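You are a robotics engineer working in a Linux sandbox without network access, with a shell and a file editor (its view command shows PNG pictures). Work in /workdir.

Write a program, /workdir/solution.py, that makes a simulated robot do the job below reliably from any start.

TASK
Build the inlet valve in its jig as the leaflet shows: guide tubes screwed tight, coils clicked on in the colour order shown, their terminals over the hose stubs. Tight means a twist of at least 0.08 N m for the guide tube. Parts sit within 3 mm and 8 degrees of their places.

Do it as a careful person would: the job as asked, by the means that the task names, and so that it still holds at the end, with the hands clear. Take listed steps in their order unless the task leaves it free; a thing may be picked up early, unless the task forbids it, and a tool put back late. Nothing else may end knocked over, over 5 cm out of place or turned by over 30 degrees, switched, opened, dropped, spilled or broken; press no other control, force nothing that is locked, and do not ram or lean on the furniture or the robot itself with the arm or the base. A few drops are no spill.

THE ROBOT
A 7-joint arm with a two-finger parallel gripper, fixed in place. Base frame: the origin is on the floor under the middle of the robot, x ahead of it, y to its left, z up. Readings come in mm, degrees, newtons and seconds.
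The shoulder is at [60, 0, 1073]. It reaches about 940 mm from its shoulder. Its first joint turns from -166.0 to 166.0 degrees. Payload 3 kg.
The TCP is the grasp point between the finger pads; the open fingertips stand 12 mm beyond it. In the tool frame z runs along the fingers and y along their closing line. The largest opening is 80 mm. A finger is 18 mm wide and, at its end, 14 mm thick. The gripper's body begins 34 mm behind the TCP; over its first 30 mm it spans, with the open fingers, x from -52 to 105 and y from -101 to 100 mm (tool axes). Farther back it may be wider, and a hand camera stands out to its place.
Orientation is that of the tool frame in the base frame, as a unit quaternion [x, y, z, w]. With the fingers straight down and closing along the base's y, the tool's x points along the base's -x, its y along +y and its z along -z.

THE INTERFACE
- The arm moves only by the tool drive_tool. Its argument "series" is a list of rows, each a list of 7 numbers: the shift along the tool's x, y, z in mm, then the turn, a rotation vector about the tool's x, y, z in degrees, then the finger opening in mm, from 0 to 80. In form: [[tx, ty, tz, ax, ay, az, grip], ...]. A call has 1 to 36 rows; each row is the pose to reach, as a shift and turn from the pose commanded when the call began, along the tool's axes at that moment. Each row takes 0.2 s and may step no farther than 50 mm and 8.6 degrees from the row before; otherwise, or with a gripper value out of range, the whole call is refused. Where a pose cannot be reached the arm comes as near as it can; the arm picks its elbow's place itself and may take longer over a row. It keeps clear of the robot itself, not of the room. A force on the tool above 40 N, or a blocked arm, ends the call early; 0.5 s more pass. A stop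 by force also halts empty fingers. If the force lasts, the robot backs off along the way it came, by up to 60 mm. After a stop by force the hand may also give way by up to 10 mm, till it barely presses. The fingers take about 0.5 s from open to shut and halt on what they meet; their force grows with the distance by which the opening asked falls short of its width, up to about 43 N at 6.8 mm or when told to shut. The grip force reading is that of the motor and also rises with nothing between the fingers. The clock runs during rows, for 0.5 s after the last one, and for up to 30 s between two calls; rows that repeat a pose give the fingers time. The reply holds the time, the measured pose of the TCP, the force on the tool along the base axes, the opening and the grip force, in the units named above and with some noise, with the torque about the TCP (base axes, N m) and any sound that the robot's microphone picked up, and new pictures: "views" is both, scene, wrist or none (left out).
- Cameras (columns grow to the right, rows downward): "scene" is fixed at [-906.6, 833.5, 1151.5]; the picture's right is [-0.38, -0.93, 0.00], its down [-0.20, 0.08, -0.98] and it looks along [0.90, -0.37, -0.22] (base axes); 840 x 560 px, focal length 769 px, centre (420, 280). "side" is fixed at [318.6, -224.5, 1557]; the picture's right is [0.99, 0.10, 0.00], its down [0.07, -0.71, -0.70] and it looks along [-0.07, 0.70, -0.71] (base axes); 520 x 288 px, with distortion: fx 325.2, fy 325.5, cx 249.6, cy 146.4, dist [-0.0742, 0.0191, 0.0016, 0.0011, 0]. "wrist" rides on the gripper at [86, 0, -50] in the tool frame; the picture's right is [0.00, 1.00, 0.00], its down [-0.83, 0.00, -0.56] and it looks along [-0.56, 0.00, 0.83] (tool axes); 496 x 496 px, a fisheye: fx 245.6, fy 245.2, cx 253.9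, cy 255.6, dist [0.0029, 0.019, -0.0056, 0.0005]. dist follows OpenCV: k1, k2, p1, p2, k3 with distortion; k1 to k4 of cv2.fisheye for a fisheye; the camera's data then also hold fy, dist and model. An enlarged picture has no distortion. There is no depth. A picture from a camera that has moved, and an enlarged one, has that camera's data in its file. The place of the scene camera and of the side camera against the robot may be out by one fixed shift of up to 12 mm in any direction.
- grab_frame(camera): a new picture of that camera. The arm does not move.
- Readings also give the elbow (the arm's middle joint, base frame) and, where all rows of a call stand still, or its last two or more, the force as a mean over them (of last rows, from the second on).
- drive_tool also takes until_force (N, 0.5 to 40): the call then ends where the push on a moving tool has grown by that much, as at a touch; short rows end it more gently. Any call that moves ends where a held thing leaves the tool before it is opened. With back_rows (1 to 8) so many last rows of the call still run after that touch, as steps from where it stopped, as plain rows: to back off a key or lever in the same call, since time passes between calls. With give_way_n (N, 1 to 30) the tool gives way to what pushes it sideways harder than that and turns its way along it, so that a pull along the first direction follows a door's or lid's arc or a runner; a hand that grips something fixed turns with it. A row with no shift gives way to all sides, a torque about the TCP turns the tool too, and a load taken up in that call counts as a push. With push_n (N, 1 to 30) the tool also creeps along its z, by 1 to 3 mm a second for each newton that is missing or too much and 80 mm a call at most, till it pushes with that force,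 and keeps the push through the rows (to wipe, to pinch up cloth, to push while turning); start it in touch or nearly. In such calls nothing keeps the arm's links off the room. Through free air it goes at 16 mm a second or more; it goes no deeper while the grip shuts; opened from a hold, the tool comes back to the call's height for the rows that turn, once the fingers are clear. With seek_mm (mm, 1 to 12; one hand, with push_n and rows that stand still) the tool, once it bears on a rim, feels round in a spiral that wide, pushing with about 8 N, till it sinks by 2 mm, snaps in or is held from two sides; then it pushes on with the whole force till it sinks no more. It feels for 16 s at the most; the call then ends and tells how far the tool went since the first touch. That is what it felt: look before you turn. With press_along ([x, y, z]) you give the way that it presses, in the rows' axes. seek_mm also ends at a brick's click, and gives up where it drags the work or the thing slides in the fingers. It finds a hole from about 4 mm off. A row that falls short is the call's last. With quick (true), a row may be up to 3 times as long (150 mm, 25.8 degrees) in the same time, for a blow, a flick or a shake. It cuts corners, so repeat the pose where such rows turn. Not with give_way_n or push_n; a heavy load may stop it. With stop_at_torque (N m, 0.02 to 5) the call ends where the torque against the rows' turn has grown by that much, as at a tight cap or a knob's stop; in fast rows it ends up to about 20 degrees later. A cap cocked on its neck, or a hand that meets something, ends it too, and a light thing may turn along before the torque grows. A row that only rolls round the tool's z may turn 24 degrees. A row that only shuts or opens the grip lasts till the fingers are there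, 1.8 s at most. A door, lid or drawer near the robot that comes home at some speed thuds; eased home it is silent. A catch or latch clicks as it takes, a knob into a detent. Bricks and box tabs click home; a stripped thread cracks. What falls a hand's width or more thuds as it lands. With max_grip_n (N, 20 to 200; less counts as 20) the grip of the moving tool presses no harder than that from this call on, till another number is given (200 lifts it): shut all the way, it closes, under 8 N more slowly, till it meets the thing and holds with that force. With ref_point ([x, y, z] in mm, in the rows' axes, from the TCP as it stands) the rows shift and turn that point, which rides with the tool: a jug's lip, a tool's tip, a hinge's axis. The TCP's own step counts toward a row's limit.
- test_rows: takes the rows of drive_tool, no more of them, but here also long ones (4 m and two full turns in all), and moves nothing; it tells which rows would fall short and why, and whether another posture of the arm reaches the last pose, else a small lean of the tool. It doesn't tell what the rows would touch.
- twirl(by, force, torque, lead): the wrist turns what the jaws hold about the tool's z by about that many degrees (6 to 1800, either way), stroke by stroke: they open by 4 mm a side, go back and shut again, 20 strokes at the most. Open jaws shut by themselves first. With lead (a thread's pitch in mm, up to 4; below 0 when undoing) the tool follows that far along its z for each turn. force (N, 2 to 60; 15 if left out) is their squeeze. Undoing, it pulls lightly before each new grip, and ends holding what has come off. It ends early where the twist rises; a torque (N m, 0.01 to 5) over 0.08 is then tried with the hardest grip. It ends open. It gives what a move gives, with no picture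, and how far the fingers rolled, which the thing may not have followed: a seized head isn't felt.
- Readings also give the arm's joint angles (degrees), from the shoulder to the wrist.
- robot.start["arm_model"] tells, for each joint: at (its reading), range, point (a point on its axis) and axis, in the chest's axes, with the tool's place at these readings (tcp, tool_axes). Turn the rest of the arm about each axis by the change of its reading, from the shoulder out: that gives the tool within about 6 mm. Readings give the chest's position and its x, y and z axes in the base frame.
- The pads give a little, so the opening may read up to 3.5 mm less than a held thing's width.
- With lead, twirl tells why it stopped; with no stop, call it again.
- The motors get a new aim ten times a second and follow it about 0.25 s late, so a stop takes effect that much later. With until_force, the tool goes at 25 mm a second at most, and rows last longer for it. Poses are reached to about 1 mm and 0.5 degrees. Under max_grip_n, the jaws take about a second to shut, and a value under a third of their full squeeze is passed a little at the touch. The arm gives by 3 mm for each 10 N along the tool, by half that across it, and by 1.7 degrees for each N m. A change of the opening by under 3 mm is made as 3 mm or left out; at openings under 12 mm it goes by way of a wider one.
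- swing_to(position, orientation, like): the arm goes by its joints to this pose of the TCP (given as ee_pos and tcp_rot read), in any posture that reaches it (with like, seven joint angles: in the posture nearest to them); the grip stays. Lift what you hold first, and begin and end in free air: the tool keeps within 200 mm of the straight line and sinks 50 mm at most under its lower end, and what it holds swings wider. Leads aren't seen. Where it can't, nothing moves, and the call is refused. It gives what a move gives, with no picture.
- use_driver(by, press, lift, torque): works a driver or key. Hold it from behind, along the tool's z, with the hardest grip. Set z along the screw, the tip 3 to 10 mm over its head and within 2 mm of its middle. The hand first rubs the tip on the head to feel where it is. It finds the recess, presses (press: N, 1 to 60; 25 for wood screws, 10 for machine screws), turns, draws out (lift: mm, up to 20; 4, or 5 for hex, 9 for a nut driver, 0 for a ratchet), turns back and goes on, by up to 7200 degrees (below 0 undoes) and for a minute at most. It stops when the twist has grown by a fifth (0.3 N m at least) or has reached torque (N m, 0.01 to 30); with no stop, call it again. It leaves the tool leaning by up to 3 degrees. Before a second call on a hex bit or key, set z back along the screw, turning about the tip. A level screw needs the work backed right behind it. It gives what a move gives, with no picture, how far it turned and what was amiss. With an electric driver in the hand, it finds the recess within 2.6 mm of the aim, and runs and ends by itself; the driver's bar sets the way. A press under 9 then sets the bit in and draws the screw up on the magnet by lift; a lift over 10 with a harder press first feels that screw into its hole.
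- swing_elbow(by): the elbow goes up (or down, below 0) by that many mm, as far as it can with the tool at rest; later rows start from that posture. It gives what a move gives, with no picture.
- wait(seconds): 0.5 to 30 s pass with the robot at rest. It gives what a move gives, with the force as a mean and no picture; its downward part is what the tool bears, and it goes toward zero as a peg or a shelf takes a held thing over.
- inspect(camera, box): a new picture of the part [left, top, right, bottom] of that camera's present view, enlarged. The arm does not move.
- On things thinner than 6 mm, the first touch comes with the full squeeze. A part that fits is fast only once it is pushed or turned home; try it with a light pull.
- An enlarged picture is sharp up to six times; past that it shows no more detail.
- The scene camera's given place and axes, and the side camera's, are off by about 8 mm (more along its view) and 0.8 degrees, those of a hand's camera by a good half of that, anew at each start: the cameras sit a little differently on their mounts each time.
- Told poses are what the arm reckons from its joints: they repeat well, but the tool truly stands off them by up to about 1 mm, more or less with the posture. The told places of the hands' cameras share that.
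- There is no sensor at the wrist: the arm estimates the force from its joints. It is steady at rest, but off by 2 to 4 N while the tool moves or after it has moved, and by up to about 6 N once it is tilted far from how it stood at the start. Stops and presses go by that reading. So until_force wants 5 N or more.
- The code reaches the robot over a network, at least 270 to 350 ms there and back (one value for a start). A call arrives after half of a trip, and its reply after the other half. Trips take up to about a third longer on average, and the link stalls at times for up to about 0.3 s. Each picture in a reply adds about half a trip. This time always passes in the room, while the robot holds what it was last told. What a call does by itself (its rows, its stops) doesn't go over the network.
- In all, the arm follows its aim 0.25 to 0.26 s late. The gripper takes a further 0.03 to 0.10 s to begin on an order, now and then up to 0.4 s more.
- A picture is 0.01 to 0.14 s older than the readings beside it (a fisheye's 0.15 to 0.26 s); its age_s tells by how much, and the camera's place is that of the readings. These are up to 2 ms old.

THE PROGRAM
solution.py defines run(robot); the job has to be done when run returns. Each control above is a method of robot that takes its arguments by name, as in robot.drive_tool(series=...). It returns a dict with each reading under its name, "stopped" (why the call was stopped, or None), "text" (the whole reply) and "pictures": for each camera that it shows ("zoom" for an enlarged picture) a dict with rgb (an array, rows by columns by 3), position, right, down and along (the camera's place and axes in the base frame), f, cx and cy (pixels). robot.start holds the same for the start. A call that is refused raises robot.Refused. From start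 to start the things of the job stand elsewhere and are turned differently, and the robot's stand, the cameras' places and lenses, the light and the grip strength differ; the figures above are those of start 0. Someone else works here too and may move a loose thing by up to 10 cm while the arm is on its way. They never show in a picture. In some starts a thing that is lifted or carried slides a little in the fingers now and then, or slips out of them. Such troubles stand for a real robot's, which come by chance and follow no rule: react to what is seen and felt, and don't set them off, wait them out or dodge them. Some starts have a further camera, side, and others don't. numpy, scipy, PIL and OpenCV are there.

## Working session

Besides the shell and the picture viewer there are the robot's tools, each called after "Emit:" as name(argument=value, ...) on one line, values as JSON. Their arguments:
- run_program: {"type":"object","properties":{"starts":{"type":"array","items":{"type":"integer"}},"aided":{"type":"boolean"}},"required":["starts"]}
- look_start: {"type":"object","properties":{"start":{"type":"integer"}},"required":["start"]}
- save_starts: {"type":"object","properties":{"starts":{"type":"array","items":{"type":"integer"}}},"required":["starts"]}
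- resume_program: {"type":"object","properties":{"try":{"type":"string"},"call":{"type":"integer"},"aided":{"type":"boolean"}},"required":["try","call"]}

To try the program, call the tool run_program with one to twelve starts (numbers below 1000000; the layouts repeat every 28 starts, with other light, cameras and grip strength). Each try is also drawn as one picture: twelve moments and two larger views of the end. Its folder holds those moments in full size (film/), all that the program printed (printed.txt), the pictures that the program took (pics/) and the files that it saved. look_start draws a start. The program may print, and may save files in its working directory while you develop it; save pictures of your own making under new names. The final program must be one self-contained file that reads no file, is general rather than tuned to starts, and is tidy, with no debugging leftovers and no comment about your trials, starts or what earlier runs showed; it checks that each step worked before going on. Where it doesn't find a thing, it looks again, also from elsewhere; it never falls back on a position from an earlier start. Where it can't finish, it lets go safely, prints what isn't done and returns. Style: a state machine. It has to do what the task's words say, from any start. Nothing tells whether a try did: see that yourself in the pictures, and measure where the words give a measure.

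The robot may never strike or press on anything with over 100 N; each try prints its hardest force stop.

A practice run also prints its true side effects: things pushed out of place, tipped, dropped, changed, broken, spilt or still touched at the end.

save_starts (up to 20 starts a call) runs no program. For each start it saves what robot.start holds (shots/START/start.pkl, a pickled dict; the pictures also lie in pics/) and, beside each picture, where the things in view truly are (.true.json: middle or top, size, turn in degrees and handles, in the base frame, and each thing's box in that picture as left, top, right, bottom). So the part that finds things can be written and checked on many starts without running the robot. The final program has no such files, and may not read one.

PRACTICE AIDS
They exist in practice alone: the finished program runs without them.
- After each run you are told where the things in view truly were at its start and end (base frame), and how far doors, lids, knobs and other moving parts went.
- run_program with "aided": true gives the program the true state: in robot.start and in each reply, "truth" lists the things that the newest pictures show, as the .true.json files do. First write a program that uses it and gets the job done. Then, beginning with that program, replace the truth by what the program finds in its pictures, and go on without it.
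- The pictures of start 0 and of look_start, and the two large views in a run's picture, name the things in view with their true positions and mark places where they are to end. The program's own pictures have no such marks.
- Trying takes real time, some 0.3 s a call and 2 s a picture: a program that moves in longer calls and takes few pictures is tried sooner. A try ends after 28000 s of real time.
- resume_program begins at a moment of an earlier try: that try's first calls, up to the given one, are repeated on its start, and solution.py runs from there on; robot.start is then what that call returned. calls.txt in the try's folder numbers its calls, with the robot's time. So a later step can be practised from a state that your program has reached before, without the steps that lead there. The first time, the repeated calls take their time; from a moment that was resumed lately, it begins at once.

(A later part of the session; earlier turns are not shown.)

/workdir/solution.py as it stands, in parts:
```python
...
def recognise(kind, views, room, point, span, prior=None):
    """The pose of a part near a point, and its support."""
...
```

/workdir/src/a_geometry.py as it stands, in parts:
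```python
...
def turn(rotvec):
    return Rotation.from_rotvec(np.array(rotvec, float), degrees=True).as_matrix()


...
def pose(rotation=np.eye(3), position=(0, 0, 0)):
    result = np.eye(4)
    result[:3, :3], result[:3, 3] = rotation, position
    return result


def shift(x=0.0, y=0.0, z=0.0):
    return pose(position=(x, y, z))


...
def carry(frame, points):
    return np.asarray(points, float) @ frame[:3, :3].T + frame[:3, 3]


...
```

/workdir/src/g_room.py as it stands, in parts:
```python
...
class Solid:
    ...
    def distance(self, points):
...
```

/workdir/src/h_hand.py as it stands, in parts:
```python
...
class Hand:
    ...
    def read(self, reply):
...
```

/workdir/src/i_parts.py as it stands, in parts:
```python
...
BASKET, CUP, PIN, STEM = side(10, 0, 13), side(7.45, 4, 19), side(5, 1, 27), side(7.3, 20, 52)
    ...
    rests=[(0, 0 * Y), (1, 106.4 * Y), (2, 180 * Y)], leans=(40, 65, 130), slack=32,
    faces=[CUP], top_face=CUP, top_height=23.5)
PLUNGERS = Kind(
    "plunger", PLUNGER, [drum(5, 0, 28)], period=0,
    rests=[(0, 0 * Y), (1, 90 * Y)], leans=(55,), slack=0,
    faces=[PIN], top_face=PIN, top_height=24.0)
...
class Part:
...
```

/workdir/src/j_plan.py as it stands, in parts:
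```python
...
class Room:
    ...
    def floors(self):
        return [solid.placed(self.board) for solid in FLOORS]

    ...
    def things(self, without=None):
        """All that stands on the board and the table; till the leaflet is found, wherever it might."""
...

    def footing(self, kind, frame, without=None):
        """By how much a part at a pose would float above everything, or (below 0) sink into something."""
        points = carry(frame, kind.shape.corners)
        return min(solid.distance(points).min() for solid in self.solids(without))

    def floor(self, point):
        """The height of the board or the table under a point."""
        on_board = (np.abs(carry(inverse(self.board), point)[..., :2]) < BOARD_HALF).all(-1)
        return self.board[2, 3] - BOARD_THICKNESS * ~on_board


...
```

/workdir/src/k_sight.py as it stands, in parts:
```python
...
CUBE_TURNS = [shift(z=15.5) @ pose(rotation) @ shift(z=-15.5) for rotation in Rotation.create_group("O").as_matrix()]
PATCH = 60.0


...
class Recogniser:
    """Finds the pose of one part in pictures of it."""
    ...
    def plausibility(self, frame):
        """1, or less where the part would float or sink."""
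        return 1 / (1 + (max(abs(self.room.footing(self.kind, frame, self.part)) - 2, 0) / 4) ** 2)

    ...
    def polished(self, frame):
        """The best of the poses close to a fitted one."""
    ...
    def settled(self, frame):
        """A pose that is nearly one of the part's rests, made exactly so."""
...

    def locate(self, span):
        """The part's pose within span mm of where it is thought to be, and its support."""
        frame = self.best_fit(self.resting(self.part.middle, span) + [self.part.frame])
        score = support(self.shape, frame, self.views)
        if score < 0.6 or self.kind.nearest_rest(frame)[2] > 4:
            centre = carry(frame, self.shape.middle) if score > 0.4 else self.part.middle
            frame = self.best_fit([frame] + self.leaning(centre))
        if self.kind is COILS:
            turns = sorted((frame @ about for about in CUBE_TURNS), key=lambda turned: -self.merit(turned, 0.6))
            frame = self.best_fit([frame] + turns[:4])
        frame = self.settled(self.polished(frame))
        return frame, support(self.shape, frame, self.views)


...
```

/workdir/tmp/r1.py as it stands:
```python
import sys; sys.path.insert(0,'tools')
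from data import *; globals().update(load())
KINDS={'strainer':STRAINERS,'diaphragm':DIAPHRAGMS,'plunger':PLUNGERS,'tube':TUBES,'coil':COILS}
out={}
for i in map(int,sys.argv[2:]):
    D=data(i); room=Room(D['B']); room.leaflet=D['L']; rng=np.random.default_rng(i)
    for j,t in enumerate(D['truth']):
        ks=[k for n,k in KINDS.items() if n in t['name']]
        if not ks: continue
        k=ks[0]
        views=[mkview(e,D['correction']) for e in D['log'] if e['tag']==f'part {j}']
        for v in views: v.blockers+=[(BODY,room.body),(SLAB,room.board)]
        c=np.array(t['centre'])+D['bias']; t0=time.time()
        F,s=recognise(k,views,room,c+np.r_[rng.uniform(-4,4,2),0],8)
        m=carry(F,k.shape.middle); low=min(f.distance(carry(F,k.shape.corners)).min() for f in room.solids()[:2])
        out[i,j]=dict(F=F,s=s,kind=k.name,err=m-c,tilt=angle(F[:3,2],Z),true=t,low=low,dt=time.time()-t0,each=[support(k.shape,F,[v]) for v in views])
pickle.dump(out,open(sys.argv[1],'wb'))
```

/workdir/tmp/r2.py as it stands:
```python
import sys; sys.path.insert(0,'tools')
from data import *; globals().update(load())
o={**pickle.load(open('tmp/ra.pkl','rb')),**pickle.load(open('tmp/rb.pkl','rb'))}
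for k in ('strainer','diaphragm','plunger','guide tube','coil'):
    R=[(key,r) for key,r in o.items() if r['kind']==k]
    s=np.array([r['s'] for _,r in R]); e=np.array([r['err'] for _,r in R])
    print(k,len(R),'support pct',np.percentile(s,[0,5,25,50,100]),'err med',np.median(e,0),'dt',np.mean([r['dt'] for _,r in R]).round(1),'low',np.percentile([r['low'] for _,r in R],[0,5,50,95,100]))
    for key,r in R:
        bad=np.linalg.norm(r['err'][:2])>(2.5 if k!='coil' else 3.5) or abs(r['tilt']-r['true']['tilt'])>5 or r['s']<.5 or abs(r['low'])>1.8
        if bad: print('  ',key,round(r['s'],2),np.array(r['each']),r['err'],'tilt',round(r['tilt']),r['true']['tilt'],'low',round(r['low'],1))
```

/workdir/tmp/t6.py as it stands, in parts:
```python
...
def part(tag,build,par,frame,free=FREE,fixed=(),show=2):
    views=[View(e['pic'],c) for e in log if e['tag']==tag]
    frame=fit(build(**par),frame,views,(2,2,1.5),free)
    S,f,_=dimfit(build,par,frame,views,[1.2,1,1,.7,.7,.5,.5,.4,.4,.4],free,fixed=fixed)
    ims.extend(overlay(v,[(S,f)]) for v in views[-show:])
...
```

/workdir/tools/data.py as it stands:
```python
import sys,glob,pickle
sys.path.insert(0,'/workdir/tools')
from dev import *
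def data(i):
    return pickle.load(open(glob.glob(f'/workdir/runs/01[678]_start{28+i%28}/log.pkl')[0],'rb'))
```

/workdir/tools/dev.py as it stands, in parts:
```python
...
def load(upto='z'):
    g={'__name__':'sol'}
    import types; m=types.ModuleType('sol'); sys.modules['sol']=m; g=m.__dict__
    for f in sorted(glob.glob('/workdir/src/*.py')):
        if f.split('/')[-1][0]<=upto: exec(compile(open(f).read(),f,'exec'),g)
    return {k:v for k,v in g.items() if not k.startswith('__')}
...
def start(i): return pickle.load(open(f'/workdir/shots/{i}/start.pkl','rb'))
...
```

View /workdir/tmp/a.png

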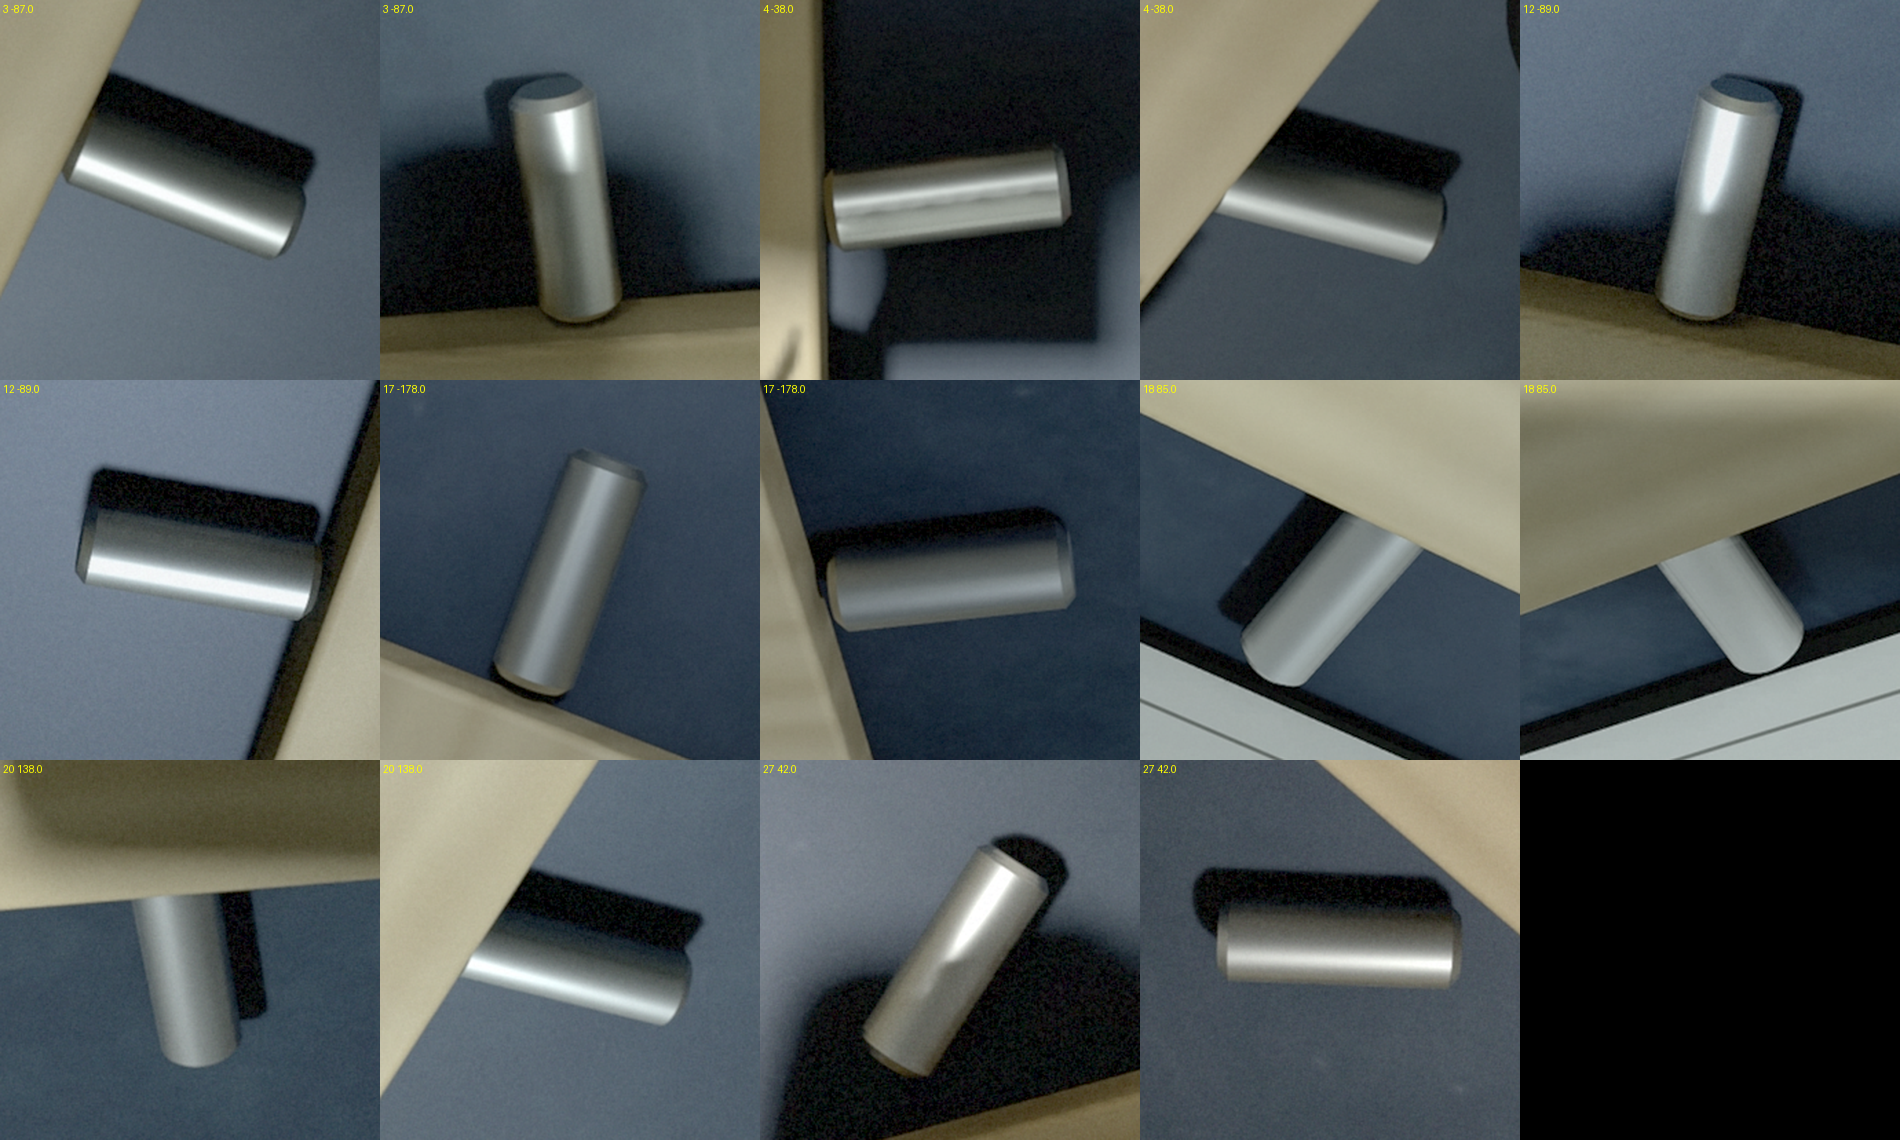

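```bash
cd /workdir; python3 - <<'E'
s=open('src/j_plan.py').read()
old=s[s.index("    def footing("):s.index("    def floor(self, point)")]
s=s.replace(old,'''    def footing(self, kind, frame, without=None):
        """By how much a part at a pose would float above everything or sink into the board or the table."""
        points = carry(frame, kind.shape.corners)
        below, beside = (min(solid.distance(points).min() for solid in solids)
                         for solids in (self.floors(), self.things(without)))
        return max(-below, min(below, beside))

''')
open('src/j_plan.py','w').write(s)
s=open('src/k_sight.py').read()
s=s.replace("max(abs(self.room.footing(self.kind, frame, self.part)) - 2, 0)","max(self.room.footing(self.kind, frame, self.part) - 2, 0)")
s=s.replace('''        frame = self.settled(self.polished(frame))
''','''        if self.kind is PLUNGERS:
            frame = max((frame, frame @ END_FOR_END), key=self.topness)
        frame = self.settled(self.polished(frame))
''').replace('''    def locate(self, span):''','''    def topness(self, frame):
        """Of a plunger's like ends, the top is the higher one, else the one farther from the board, else as before."""
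        off_board = self.room.floors()[1].distance(carry(frame, 2 * self.shape.middle))
        return 40 * frame[2, 2] + off_board + 5 * frame[:3, 2] @ self.part.frame[:3, 2]

    def locate(self, span):''').replace("PATCH = 60.0\n","END_FOR_END = shift(z=28) @ pose(turn(Y * 180))\nPATCH = 60.0\n")
open('src/k_sight.py','w').write(s)
s=open('src/i_parts.py').read()
s=s.replace("top_face=CUP, top_height=23.5","top_face=CUP, top_height=24.5")
open('src/i_parts.py','w').write(s)
s=open('tmp/r1.py').read()
s=s.replace("F,s=recognise(k,views,room,c+np.r_[rng.uniform(-4,4,2),0],8)","F,s=Recogniser(Part(k,shift(*(c+np.r_[rng.uniform(-4,4,2),0]-k.shape.middle))),views,room).locate(8)")
open('tmp/r1.py','w').write(s)
E
export OMP_NUM_THREADS=1 OPENBLAS_NUM_THREADS=1; (python3 tmp/r1.py tmp/ra.pkl $(seq 0 13) & python3 tmp/r1.py tmp/rb.pkl $(seq 14 27); wait); sed -i "s/r\['s'\]<.5 or/r['s']<.42 or/" tmp/r2.py; python3 tmp/r2.py; for i in 0 1 2 5 10 19 25; do python3 -c "
import pickle;s=pickle.load(open('/workdir/shots/$i/start.pkl','rb'));print(s['chest position'],s['ee_pos'])"; done
```

```text
strainer 28 support pct [0.56 0.65 0.69 0.72 0.8 ] err med [-0.08 -0.08  0.2 ] dt 0.5 low [-0.26 -0.18  0.53  1.24  1.6 ]
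diaphragm 84 support pct [0.47 0.59 0.69 0.76 0.83] err med [-0.22  0.13 -0.85] dt 0.6 low [-1.34 -0.64  0.1   0.94  1.14]
plunger 84 support pct [0.61 0.64 0.74 0.8  0.93] err med [-0.15  0.13 -0.64] dt 0.5 low [-1.64 -0.77  0.    0.84  1.6 ]
guide tube 84 support pct [0.21 0.46 0.54 0.57 0.7 ] err med [-0.2  -0.04 -0.66] dt 0.9 low [-3.39 -0.66  0.23  1.07  1.87]
   (2, 9) 0.4 [0.44 0.37] [-0.18  0.21 -0.66] tilt 103 102 low 0.3
   (5, 9) 0.39 [0.38 0.4 ] [-0.16  1.35 -1.8 ] tilt 102 102 low 0.2
   (20, 9) 0.21 [0.32 0.09] [ -3.96 -11.25   6.87] tilt 138 102 low -3.4
   (21, 11) 0.46 [0.42 0.51] [-0.34  0.75  1.33] tilt 102 102 low 1.9
coil 84 support pct [0.47 0.54 0.59 0.62 0.74] err med [-0.23  0.31 -0.31] dt 1.4 low [-1.29 -0.91 -0.18  0.51  0.85]
[-0.2, 0.1, 1073.0] [-44.5, 419.0, 1099.6]
[0.0, 0.0, 1073.1] [144.9, 380.6, 1098.2]
[-0.0, 0.0, 1073.0] [425.2, 349.5, 1101.4]
[-0.2, -0.1, 1073.1] [389.2, -146.7, 1012.7]
[-0.1, 0.1, 1073.0] [496.2, -72.3, 1025.8]
[-0.0, 0.0, 1073.0] [401.9, 39.7, 1040.8]
[0.1, 0.0, 1072.9] [325.8, 358.8, 1095.1]
```

```bash
cd /workdir && ls -la . src exp tools && wc -l src/* && cat src/a_geometry.py src/b_shapes.py
```

```text
.:
total 120
drwxr-xr-x 11 agent agent  4096 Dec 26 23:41 .
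drwxr-xr-x 22 root  root   4096 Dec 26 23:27 ..
drwxr-xr-x  2 agent agent  4096 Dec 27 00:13 __pycache__
drwxr-xr-x  2 agent agent  4096 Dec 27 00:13 exp
drwxr-xr-x  2 agent agent  4096 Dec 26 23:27 pics
drwxr-xr-x 45 agent agent  4096 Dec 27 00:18 runs
drwxr-xr-x 30 agent agent  4096 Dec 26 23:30 shots
-rw-r--r--  1 agent agent 75553 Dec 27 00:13 solution.py
drwxr-xr-x  2 agent agent  4096 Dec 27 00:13 src
drwxr-xr-x  3 agent agent  4096 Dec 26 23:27 start0
drwxr-xr-x  2 agent agent  4096 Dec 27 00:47 tmp
drwxr-xr-x  2 agent agent  4096 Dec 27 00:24 tools

exp:
total 60
drwxr-xr-x  2 agent agent 4096 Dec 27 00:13 .
drwxr-xr-x 11 agent agent 4096 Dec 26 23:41 ..
-rw-r--r--  1 agent agent 3269 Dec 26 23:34 base.py
-rw-r--r--  1 agent agent 1851 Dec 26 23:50 common.py
-rw-r--r--  1 agent agent  991 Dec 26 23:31 e1.py
-rw-r--r--  1 agent agent 1112 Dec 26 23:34 e2.py
-rw-r--r--  1 agent agent 1045 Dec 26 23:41 e3.py
-rw-r--r--  1 agent agent 2449 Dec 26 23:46 e4.py
-rw-r--r--  1 agent agent 3494 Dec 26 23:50 e5.py
-rw-r--r--  1 agent agent 1006 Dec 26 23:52 e6.py
-rw-r--r--  1 agent agent 6244 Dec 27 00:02 e7.py
-rw-r--r--  1 agent agent  686 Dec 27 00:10 e8.py
-rw-r--r--  1 agent agent 1882 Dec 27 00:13 e9.py
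-rw-r--r--  1 agent agent 2570 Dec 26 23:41 h1.py

src:
total 116
drwxr-xr-x  2 agent agent  4096 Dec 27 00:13 .
drwxr-xr-x 11 agent agent  4096 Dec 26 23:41 ..
-rw-r--r--  1 agent agent  2745 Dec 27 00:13 a_geometry.py
-rw-r--r--  1 agent agent  4950 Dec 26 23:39 b_shapes.py
-rw-r--r--  1 agent agent 13120 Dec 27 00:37 c_vision.py
-rw-r--r--  1 agent agent  4860 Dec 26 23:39 d_kin.py
-rw-r--r--  1 agent agent  2734 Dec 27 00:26 e_models.py
-rw-r--r--  1 agent agent  5043 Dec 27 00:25 f_scene.py
-rw-r--r--  1 agent agent  4537 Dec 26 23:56 g_room.py
-rw-r--r--  1 agent agent  4699 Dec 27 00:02 h_hand.py
-rw-r--r--  1 agent agent  8032 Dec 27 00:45 i_parts.py
-rw-r--r--  1 agent agent 14630 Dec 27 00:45 j_plan.py
-rw-r--r--  1 agent agent  9122 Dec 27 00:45 k_sight.py
-rw-r--r--  1 agent agent  5017 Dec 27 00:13 l_eyes.py

tools:
total 36
drwxr-xr-x  2 agent agent 4096 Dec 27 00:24 .
drwxr-xr-x 11 agent agent 4096 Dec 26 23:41 ..
-rw-r--r--  1 agent agent  187 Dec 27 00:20 data.py
-rw-r--r--  1 agent agent 2455 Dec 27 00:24 dev.py
-rw-r--r--  1 agent agent 1906 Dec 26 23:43 dims.py
-rw-r--r--  1 agent agent  463 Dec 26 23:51 logmont.py
-rwxr-xr-x  1 agent agent  249 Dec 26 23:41 mk.sh
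-rw-r--r--  1 agent agent  465 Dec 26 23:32 mont.py
-rw-r--r--  1 agent agent 1576 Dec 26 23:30 stats.py
   97 src/a_geometry.py
   92 src/b_shapes.py
  268 src/c_vision.py
   79 src/d_kin.py
   47 src/e_models.py
   94 src/f_scene.py
  104 src/g_room.py
  106 src/h_hand.py
  184 src/i_parts.py
  268 src/j_plan.py
  159 src/k_sight.py
  100 src/l_eyes.py
 1598 total
"""Builds the inlet valve in its jig.

Lengths are in mm and angles in degrees. A pose is a 4x4 matrix. The program finds the board and the valve body,
calibrates the hand camera on the body, reads the coil order off the leaflet and then takes the parts in the leaflet's
order. Each part is located by fitting its model to picture edges, stood up if it lies, carried, put in and checked.
"""
from contextlib import suppress
from dataclasses import dataclass
from functools import cached_property

import cv2
import numpy as np
from scipy import ndimage
from scipy.spatial.transform import Rotation

# ---------------------------------------------------------------------------------------------------------------------
# Poses
# ---------------------------------------------------------------------------------------------------------------------

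X, Y, Z = np.eye(3)
DOWN = np.diag([-1.0, 1.0, -1.0])


def unit(v):
    v = np.asarray(v, float)
    return v / np.maximum(np.linalg.norm(v, axis=-1, keepdims=True), 1e-12)


def turn(rotvec):
    return Rotation.from_rotvec(np.array(rotvec, float), degrees=True).as_matrix()


def rotvec(matrix):
    return Rotation.from_matrix(matrix).as_rotvec(degrees=True)


def pose(rotation=np.eye(3), position=(0, 0, 0)):
    result = np.eye(4)
    result[:3, :3], result[:3, 3] = rotation, position
    return result


def shift(x=0.0, y=0.0, z=0.0):
    return pose(position=(x, y, z))


def spin(degrees):
    return pose(turn(Z * degrees))


def inverse(frame):
    return pose(frame[:3, :3].T, -frame[:3, :3].T @ frame[:3, 3])


def carry(frame, points):
    return np.asarray(points, float) @ frame[:3, :3].T + frame[:3, 3]


def moved(frame, by):
    return pose(frame[:3, :3], frame[:3, 3] + by)


def angle(a, b):
    return float(np.degrees(np.arccos(np.clip(unit(a) @ unit(b), -1, 1))))


def heading(v):
    return float(np.degrees(np.arctan2(v[1], v[0])))


def wrap(degrees, period=360):
    return (degrees + period / 2) % period - period / 2


def aligning(a, b):
    """The smallest rotation that takes direction a to direction b."""
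    axis = np.cross(a, b)
    if np.linalg.norm(axis) < 1e-9:
        axis = np.cross(a, X if abs(a[0]) < 0.9 else Y)
    return turn(unit(axis) * angle(a, b))


def gap(a, b):
    """Distance and angle between two poses."""
    return np.linalg.norm(a[:3, 3] - b[:3, 3]), np.linalg.norm(rotvec(a[:3, :3].T @ b[:3, :3]))


def sphere_points(count):
    k = np.arange(count) + 0.5
    z, around = 1 - 2 * k / count, np.pi * (1 + 5 ** 0.5) * k
    return np.c_[np.sqrt(1 - z * z) * np.cos(around), np.sqrt(1 - z * z) * np.sin(around), z]


def grid(*axes):
    return np.stack(np.meshgrid(*axes, indexing="ij"), -1).reshape(-1, len(axes)).astype(float)


# ---------------------------------------------------------------------------------------------------------------------
# Shapes
# ---------------------------------------------------------------------------------------------------------------------

FACETS = 40
VIEW_DIRECTIONS = sphere_points(700)
TEMPLATE_POINTS = 72


def circle(radius, z, facets=FACETS):
    around = (np.arange(facets) + 0.5) * 2 * np.pi / facets
    return np.c_[radius * np.cos(around), radius * np.sin(around), np.full(facets, z)]


def rounded_square(half, corner, z):
    ring = circle(corner, z)
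    ring[:, :2] += np.sign(ring[:, :2]) * (half - corner)
    return ring


def lathe(*profile, facets=FACETS):
    """A solid of revolution as a stack of rings; the (radius, height) profile runs up the outside."""
    return np.array([circle(max(radius, 1e-3), z, facets) for radius, z in profile])


def block(xs, ys, zs):
    corners = np.array([[xs[1], ys[1]], [xs[0], ys[1]], [xs[0], ys[0]], [xs[1], ys[0]]], float)
    middle = corners.mean(0) + 1e-3 * (corners - corners.mean(0))
    return np.array([np.c_[ring, np.full(4, z)] for ring, z in
                     ((middle, zs[0]), (corners, zs[0]), (corners, zs[1]), (middle, zs[1]))])


class Shape:
    """A union of solids that can tell which of its edges show from a viewpoint."""

    def __init__(self, *solids, step=1.2):
        quads, edges = [], []
        for rings in solids:
            beside = np.roll(rings, -1, 1)
            quad = np.stack([rings[:-1], beside[:-1], beside[1:], rings[1:]], 2)
            normal = unit(np.cross(quad[:, :, 2] - quad[:, :, 0], quad[:, :, 3] - quad[:, :, 1]))
            quads.append(np.concatenate([quad, normal[:, :, None]], 2).reshape(-1, 5, 3))
            edges.append(np.stack([rings[1:-1], beside[1:-1], normal[:-1], normal[1:]], 2).reshape(-1, 4, 3))
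            edges.append(np.stack([rings[:-1], rings[1:], normal, np.roll(normal, 1, 1)], 2).reshape(-1, 4, 3))
        quads, edges = np.concatenate(quads), np.concatenate(edges)
        self.quads, self.normals = quads[:, :4], quads[:, 4]
        self.corners = np.unique(self.quads.reshape(-1, 3).round(2), axis=0)
        self.middle = (self.corners.min(0) + self.corners.max(0)) / 2
        self.radius = np.linalg.norm(self.corners - self.middle, axis=1).max()
        length = np.linalg.norm(edges[:, 1] - edges[:, 0], axis=1)
        bend = np.einsum("ij,ij->i", edges[:, 2], edges[:, 3])
        count = np.where((length > 0.2) & (bend < 0.9999), np.ceil(length / step), 0).astype(int)
        owner = np.repeat(np.arange(len(edges)), count)
        along = (np.arange(len(owner)) - np.repeat(np.cumsum(count) - count, count) + 0.5) / count[owner]
        start, end, self.left, self.right = edges[owner].transpose(1, 0, 2)
        self.points, self.tangents = start + along[:, None] * (end - start), unit(end - start)
        self.lengths, self.sharp = length[owner] / count[owner], bend[owner] < 0.87
        self.templates = {}

    def hides(self, eye, points, margin=0.4):
        """Which points lie behind this shape as seen from the eye."""
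        height = np.einsum("ij,ij->i", eye - self.quads[:, 0], self.normals)
        front = height > 0
        corners, rays = (self.quads[front] - eye).astype(np.float32), (points - eye).astype(np.float32)
        behind = rays @ self.normals[front].T.astype(np.float32) < -(height[front] + margin / 4).astype(np.float32)
        for k in range(4):
            behind &= rays @ np.cross(corners[:, k], corners[:, (k + 1) % 4] - corners[:, k]).T <= 0
        which, face = np.nonzero(behind)
        closing = -np.einsum("ij,ij->i", unit(rays[which]), self.normals[front][face])
        ahead = np.linalg.norm(rays[which], axis=1) - height[front][face] / closing
        hidden = np.zeros(len(points), bool)
        hidden[which[ahead > margin]] = True
        return hidden

    def outline(self, eye):
        """Points, tangents and weights of the edges that show; outer edges weigh more than creases."""
        left, right = (np.einsum("ij,ij->i", eye - self.points, side) > 0 for side in (self.left, self.right))
        index = np.nonzero((left != right) | (self.sharp & left & right))[0]
        index = index[~self.hides(eye, self.points[index], 1.0)]
        weights = self.lengths[index] * np.where(left[index] != right[index], 1.0, 0.5)
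        return self.points[index], self.tangents[index], weights

    def template(self, direction):
        """An evenly thinned outline from one of the fixed view directions."""
        if direction not in self.templates:
            points, tangents, weights = self.outline(self.middle + 250 * VIEW_DIRECTIONS[direction])
            total = np.cumsum(weights)
            index = np.searchsorted(total, (np.arange(TEMPLATE_POINTS) + 0.5) * total[-1] / TEMPLATE_POINTS)
            self.templates[direction] = np.stack([points[index], tangents[index]])
        return self.templates[direction]
```

```bash
cd /workdir && cat src/c_vision.py src/d_kin.py
```

```text
# ---------------------------------------------------------------------------------------------------------------------
# Pictures and model fitting
# ---------------------------------------------------------------------------------------------------------------------

EDGE_CONTRAST = 0.012
RESPONSE_BORDER = 100
CHANCE = 0.2


def sample(image, pixels):
    """Bilinear lookup; pixel coordinates have their origin at the picture's corner."""
    pixels = (pixels - 0.5).astype(np.float32)
    return cv2.remap(image, pixels[..., 0], pixels[..., 1], cv2.INTER_LINEAR, borderMode=cv2.BORDER_REPLICATE)


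class View:
    """One picture with its camera."""

    def __init__(self, picture, correction=np.eye(4)):
        self.rgb = np.asarray(picture["rgb"], np.uint8)
        self.told = pose(np.array([picture["right"], picture["down"], picture["along"]]).T, picture["position"])
        self.frame = self.told @ correction
        self.focal = np.array([picture["f"], picture.get("fy", picture["f"])], float)
        self.centre = np.array([picture["cx"], picture["cy"]], float)
        self.model, self.dist = picture.get("model"), picture.get("dist")
        self.size = np.array(self.rgb.shape[1::-1])
        self.blockers = []
        self._responses = {}

    @property
    def eye(self):
        return self.frame[:3, 3]

    @cached_property
    def tones(self):
        """The picture with its dark end stretched, so that edges count alike in light and shade."""
        return np.log(cv2.GaussianBlur(self.rgb.astype(np.float32), (0, 0), 1.0) + 10.0)

    @cached_property
    def tints(self):
        """For each colour, from 0 to 1, how clearly each pixel has it."""
        red, green, blue = np.moveaxis(np.log(np.exp(self.tones) + 10), -1, 0)
        excess = {"red": red - np.maximum(green, blue) - 0.2, "green": green - np.maximum(red, blue) - 0.12,
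                  "blue": blue - np.maximum(red, green) - 0.27, "yellow": np.minimum(red, green) - blue - 0.42}
        return {colour: np.clip(more / 0.1, 0, 1) for colour, more in excess.items()}

    def responses(self, shrink, spread):
        """For each of eight edge directions, how near each pixel of the shrunk picture is to such an edge."""
        if (shrink, spread) not in self._responses:
            dx, dy = (cv2.Sobel(self.tones, -1, *order, scale=1 / 8) for order in ((1, 0), (0, 1)))
            xx, yy, xy = (cv2.blur((a * b).mean(2), (3, 3)) for a, b in ((dx, dx), (dy, dy), (dx, dy)))
            power, direction = np.hypot(xx - yy, 2 * xy), np.arctan2(2 * xy, xx - yy) * 4 / np.pi
            crest = power > 0.8 * cv2.blur(power, (7, 7))
            strength = crest * power / (power + (1.5 * EDGE_CONTRAST) ** 2)
            disc = cv2.getStructuringElement(cv2.MORPH_ELLIPSE, (2 * spread + 1,) * 2)
            layers = []
            for k in range(8):
                layer = strength * np.clip(1.6 - np.abs(wrap(direction - k, 8)), 0, 1).astype(np.float32)
                layer = cv2.GaussianBlur(cv2.dilate(layer, disc), (0, 0), 0.7 * spread)
                layers.append(np.pad(layer[shrink // 2::shrink, shrink // 2::shrink], RESPONSE_BORDER,
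                                     constant_values=0.15))
            self._responses[shrink, spread] = (255 * np.array(layers)).astype(np.uint8)
        return self._responses[shrink, spread]

    def project(self, points):
        return self.lens((np.asarray(points, float) - self.eye) @ self.frame[:3, :3])

    def lens(self, local):
        depth = np.maximum(local[..., 2:], 1e-3)
        if self.model == "fisheye":
            radius = np.maximum(np.linalg.norm(local[..., :2], axis=-1, keepdims=True), 1e-9)
            off_axis = np.minimum(np.arctan2(radius, local[..., 2:]), 1.5)
            flat = local[..., :2] / radius * off_axis * np.polyval([*self.dist[::-1], 1], off_axis ** 2)
        else:
            flat = local[..., :2] / depth
            if self.model:
                square = np.minimum((flat ** 2).sum(-1, keepdims=True), 2.0)
                flat = flat * (1 + self.dist[0] * square + self.dist[1] * square ** 2)
        return flat * self.focal + self.centre

    def rays(self, pixels):
        flat = (np.asarray(pixels, float) - self.centre) / self.focal
        return np.concatenate([flat, np.ones(flat.shape[:-1] + (1,))], -1) @ self.frame[:3, :3].T

    def inside(self, pixels, margin=0):
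        return ((pixels > margin) & (pixels < self.size - margin)).all(-1)

    def scale(self, point):
        """Pixels per mm at a point."""
        return self.focal[0] / max((point - self.eye) @ self.frame[:3, 2], 1.0)

    def blocked(self, points):
        hidden = np.zeros(len(points), bool)
        for shape, frame in self.blockers:
            back = inverse(frame)
            hidden |= shape.hides(carry(back, self.eye), carry(back, points))
        return hidden


def visible_edges(shape, frame, view):
    points, tangents, weights = shape.outline(carry(inverse(frame), view.eye))
    world = carry(frame, points)
    keep = view.inside(view.project(world), 4)
    keep[keep] = ~view.blocked(world[keep])
    return points[keep], tangents[keep], weights[keep]


@dataclass
class Matches:
    """Model edge points of one view, paired with the picture edges nearest to them."""
    world: np.ndarray
    pull: np.ndarray
    miss: np.ndarray
    trust: np.ndarray
    weights: np.ndarray


def match_edges(edges, frame, view, reach):
    """Searches up to reach mm across each model edge; miss is in mm, pull is its gradient by the point's place."""
    points, tangents, weights = edges
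    world = carry(frame, points)
    scale = view.scale(frame[:3, 3])
    pixels = view.project(world)
    along = unit(view.project(world + 0.1 * tangents @ frame[:3, :3].T) - pixels)
    across = along[:, ::-1] * [-1, 1]
    count = int(np.ceil(reach * scale)) + 2
    steps = np.arange(-count, count + 1)
    line = pixels[:, None] + steps[None, :, None] * across[:, None]
    before, on, after = (sample(view.tones, line + k * 2.0 * along[:, None]) for k in (-1, 0, 1))
    slope = np.linalg.norm(np.gradient(before + on + after, axis=1), axis=2) / 3 / 3 ** 0.5
    sideways = np.linalg.norm(after - before, axis=2) / 4 / 3 ** 0.5
    peak = (slope[:, 1:-1] >= slope[:, :-2]) & (slope[:, 1:-1] > slope[:, 2:])
    clean = np.maximum(slope - 1.5 * sideways, 0)[:, 1:-1] * peak
    strength = clean ** 2 / (clean ** 2 + EDGE_CONTRAST ** 2)
    best = (strength * clean ** 0.25 * np.exp(-1.5 * (steps[1:-1] / count) ** 2)).argmax(1)
    row = np.arange(len(best))
    low, top, high = (slope[row, best + k] for k in range(3))
    offset = steps[best + 1] + np.clip((low - high) / (2 * np.minimum(low - 2 * top + high, -1e-9)), -1, 1)
    local = (world - view.eye) @ view.frame[:3, :3]
    pull = np.c_[across, -(across * local[:, :2]).sum(1) / local[:, 2]] * view.focal[0] / local[:, 2:] / scale
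    return Matches(world, pull @ view.frame[:3, :3].T, offset / scale, strength[row, best], weights)


def robust_weights(matches, reach):
    return matches.weights * matches.trust / (1 + (matches.miss / (0.3 * reach)) ** 2) ** 2


def pose_jacobian(matches, pivot):
    return np.c_[matches.pull, np.radians(np.cross(matches.world - pivot, matches.pull))]


def nudged(frame, step, pivot):
    rotation = turn(step[3:])
    return pose(rotation @ frame[:3, :3], rotation @ (frame[:3, 3] - pivot) + pivot + step[:3])


FREE = np.eye(6)
LEVEL = FREE[:, [0, 1, 2, 5]]
SLIDING = FREE[:, [0, 1, 5]]


def fit(shape, frame, views, reaches=(2.5, 1.5, 0.8, 0.5), freedom=FREE):
    """Moves a pose, within the given freedom, till the shape's edges lie on those of the pictures."""
    for reach in reaches:
        edges = [(visible_edges(shape, frame, view), view) for view in views]
        for _ in range(3):
            pivot = carry(frame, shape.middle)
            normal, push = 0.05 * np.diag([1, 1, 1, 0.1, 0.1, 0.1]), np.zeros(6)
            for shown, view in edges:
                if len(shown[0]):
                    span = max(reach, 2.5 / view.scale(pivot))
                    matches = match_edges(shown, frame, view, span)
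                    jacobian, weights = pose_jacobian(matches, pivot), robust_weights(matches, span)
                    normal += jacobian.T @ (jacobian * weights[:, None])
                    push += jacobian.T @ (weights * matches.miss)
            step = freedom @ np.linalg.solve(freedom.T @ normal @ freedom, freedom.T @ push)
            frame = nudged(frame, step, pivot)
    return frame


def confirmed(shape, frame, views, slack=0.3):
    """The length of the shape's edges that the pictures confirm, and the length that should show."""
    found = total = 0.0
    for view in views:
        edges = visible_edges(shape, frame, view)
        if len(edges[0]):
            near = max(slack, 1.0 / view.scale(frame[:3, 3]))
            matches = match_edges(edges, frame, view, near)
            found += (matches.weights * matches.trust * np.exp(-0.5 * (matches.miss / near) ** 2)).sum()
            total += matches.weights.sum()
    return found, total


def support(shape, frame, views, slack=0.3):
    """The share of the shape's edges that the pictures confirm."""
    found, total = confirmed(shape, frame, views, slack)
    return found / max(total, shape.radius * 2)


def evidence(shape, frame, views, slack=0.3):
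    """The confirmed edge length beyond chance: of two poses, the one that explains more has more."""
    found, total = confirmed(shape, frame, views, slack)
    return found - CHANCE * total


def scan(shape, rotations, middles, offsets, views, tolerance):
    """Scores each rotation, with the shape's middle at its given place plus each offset, against the pictures."""
    scores = np.zeros((len(rotations), len(offsets)), np.float32)
    centre = middles.mean(0)
    for view in views:
        spread = max(1, round(tolerance * view.scale(centre)))
        shrink = max(1, round(spread / 2))
        maps = view.responses(shrink, spread)
        height, width = maps.shape[1:]
        directions = (unit(view.eye - centre) @ rotations @ VIEW_DIRECTIONS.T).argmax(1)
        points, tangents = np.stack([shape.template(k) for k in directions], 1)
        world = (points - shape.middle) @ rotations.transpose(0, 2, 1) + middles[:, None]
        pixels = view.project(world)
        along = view.project(world + 0.1 * tangents @ rotations.transpose(0, 2, 1)) - pixels
        layer = np.round(np.arctan2(-along[..., 0], along[..., 1]) * 8 / np.pi).astype(int) % 8
        slides = np.round((view.project(centre + offsets) - view.project(centre)) / shrink).astype(int)
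        slides = np.clip(slides, -RESPONSE_BORDER // 2, RESPONSE_BORDER // 2)
        cells = np.clip((pixels / shrink).astype(int) + RESPONSE_BORDER, RESPONSE_BORDER // 2,
                        np.array([width, height]) - 1 - RESPONSE_BORDER // 2)
        starts = ((layer * height + cells[..., 1]) * width + cells[..., 0]).astype(np.int32)
        steps, back = np.unique((slides[:, 1] * width + slides[:, 0]).astype(np.int32), return_inverse=True)
        chunk = max(1, 30000 // len(steps))
        for k in range(0, len(rotations), chunk):
            sums = maps.ravel().take(starts[k:k + chunk, :, None] + steps).sum(1, dtype=np.uint16)
            scores[k:k + chunk] += sums[:, back]
    return scores / (255 * TEMPLATE_POINTS * len(views))


def best_poses(shape, rotations, middles, offsets, scores, count):
    """The highest scoring poses of a scan that differ clearly from each other."""
    poses = []
    scores = scores.copy()
    for _ in range(count):
        r, o = np.unravel_index(scores.argmax(), scores.shape)
        if scores[r, o] > 0:
            poses.append(pose(rotations[r], middles[r] + offsets[o] - rotations[r] @ shape.middle))
        alike = np.einsum("nij,ij->n", rotations, rotations[r]) > 2.8
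        scores[np.ix_(alike, np.linalg.norm(offsets - offsets[o], axis=1) < 4.5)] = 0
    return poses


def calibrate(shape, frame, views, correction, reaches):
    """Finds the hand camera's mounting error and the pose of a level shape seen from several sides."""
    for reach in reaches:
        edges = [visible_edges(shape, frame, view) for view in views]
        for _ in range(3):
            pivot = carry(frame, shape.middle)
            normal, push = 0.02 * np.eye(10), np.zeros(10)
            for shown, view in zip(edges, views):
                matches = match_edges(shown, frame, view, reach)
                own = np.kron(np.eye(2), view.frame[:3, :3])
                jacobian = np.c_[pose_jacobian(matches, pivot) @ LEVEL, -pose_jacobian(matches, view.eye) @ own]
                weights = robust_weights(matches, reach)
                normal += jacobian.T @ (jacobian * weights[:, None])
                push += jacobian.T @ (weights * matches.miss)
            step = np.linalg.solve(normal, push)
            frame = nudged(frame, LEVEL @ step[:4], pivot)
            correction = correction @ pose(turn(step[7:]), step[4:7])
            for view in views:
                view.frame = view.told @ correction
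    return frame, correction


# ---------------------------------------------------------------------------------------------------------------------
# The arm's kinematics
# ---------------------------------------------------------------------------------------------------------------------


class Kinematics:
    """Forward and inverse kinematics for batches of postures, from the model that the robot tells."""

    def __init__(self, start):
        model = start["arm_model"]
        chest = pose(np.array(start["chest axes"], float).T, start["chest position"])
        self.zero = np.array(model["at"], float)
        self.low, self.high = np.array(model["range"], float).T
        self.points = carry(chest, model["point"])
        self.axes = unit(np.array(model["axis"], float) @ chest[:3, :3].T)
        self.tool = chest @ pose(Rotation.from_matrix(np.array(model["tool_axes"], float).T).as_matrix(), model["tcp"])
        self.shoulder = self.points[0]
        self.crosses = np.cross(np.eye(3)[None], self.axes[:, None])

    def forward(self, postures):
        """Joint points, joint axes and tool poses."""
        turns = np.radians(np.atleast_2d(postures) - self.zero)
        count = len(turns)
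        rotation, offset = np.tile(np.eye(3), (count, 1, 1)), np.zeros((count, 3))
        points, axes = np.empty((count, 7, 3)), np.empty((count, 7, 3))
        for j, cross in enumerate(self.crosses):
            points[:, j], axes[:, j] = rotation @ self.points[j] + offset, rotation @ self.axes[j]
            sine, cosine = np.sin(turns[:, j, None, None]), np.cos(turns[:, j, None, None])
            rotation = rotation @ (np.eye(3) + sine * cross + (1 - cosine) * (cross @ cross))
            offset = points[:, j] - rotation @ self.points[j]
        tools = np.tile(np.eye(4), (count, 1, 1))
        tools[:, :3, :3], tools[:, :3, 3] = rotation @ self.tool[:3, :3], rotation @ self.tool[:3, 3] + offset
        return points, axes, tools

    def strain(self, postures):
        """A cost that prefers an upright elbow and joints far from their ends, and its gradient."""
        ease = np.array([0, 0, 1 / 50, 0, 1 / 110, 0, 0])
        below, above = (np.maximum(25 - room, 0) / 12 for room in (postures - self.low, self.high - postures))
        cost = ((ease * postures) ** 2 + below ** 2 + above ** 2).sum(-1)
        return cost, 2 * (ease ** 2 * postures + (above - below) / 12)

    def converge(self, targets, postures, rounds=30, relax=True):
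        """Damped least squares from the given postures; tells which of them arrived."""
        postures = np.array(postures, float)
        for k in range(rounds + 1):
            points, axes, tools = self.forward(postures)
            twist = Rotation.from_matrix(targets[:, :3, :3] @ tools[:, :3, :3].transpose(0, 2, 1)).as_rotvec()
            error = np.c_[(targets[:, :3, 3] - tools[:, :3, 3]) / 300, twist]
            size = np.linalg.norm(error, axis=1)
            if k == rounds:
                return postures, size < 0.002
            jacobian = np.concatenate([np.cross(axes, tools[:, None, :3, 3] - points) / 300, axes], 2)
            damping = (1e-4 + 0.05 * size)[:, None, None] * np.eye(6)
            pseudo = jacobian @ np.linalg.inv(jacobian.transpose(0, 2, 1) @ jacobian + damping)
            drift = np.clip(-0.6 * np.degrees(self.strain(postures)[1]) * 5, -6, 6) * (relax and k < rounds - 7)
            error -= (np.radians(drift)[:, None] @ jacobian)[:, 0]
            step = np.degrees(pseudo @ error[..., None])[..., 0] + drift
            step /= np.maximum(np.abs(step).max(1, keepdims=True) / 25, 1)
            postures = np.clip(postures + step, self.low + 3, self.high - 3)

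    def solutions(self, targets):
        """Several postures for each tool pose, with a cost that is infinite where the pose isn't reached."""
        targets = np.asarray(targets)
        out = targets[:, :3, 3] - 200 * targets[:, :3, 2] - self.shoulder
        seeds = []
        for swivel, wrist in ((0, 0), (-25, 75), (25, -75)):
            seed = np.tile([0.0, 20, swivel, 115, wrist, 60, 0], (len(targets), 1))
            seed[:, 0] = np.degrees(np.arctan2(out[:, 1], out[:, 0])) - swivel
            tools = self.forward(seed)[2]
            relative = tools[:, :3, :3].transpose(0, 2, 1) @ targets[:, :3, :3]
            roll = np.degrees(np.arctan2(relative[:, 1, 0] - relative[:, 0, 1], relative[:, 0, 0] + relative[:, 1, 1]))
            middle = (self.low[6] + self.high[6]) / 2
            seed[:, 6] = np.clip(middle + wrap(roll - middle), self.low[6] + 5, self.high[6] - 5)
            seeds.append(seed)
        postures, arrived = self.converge(np.tile(targets, (len(seeds), 1, 1)), np.concatenate(seeds))
        cost = np.where(arrived, self.strain(postures)[0], np.inf)
        return postures.reshape(len(seeds), -1, 7).transpose(1, 0, 2), cost.reshape(len(seeds), -1).T
```

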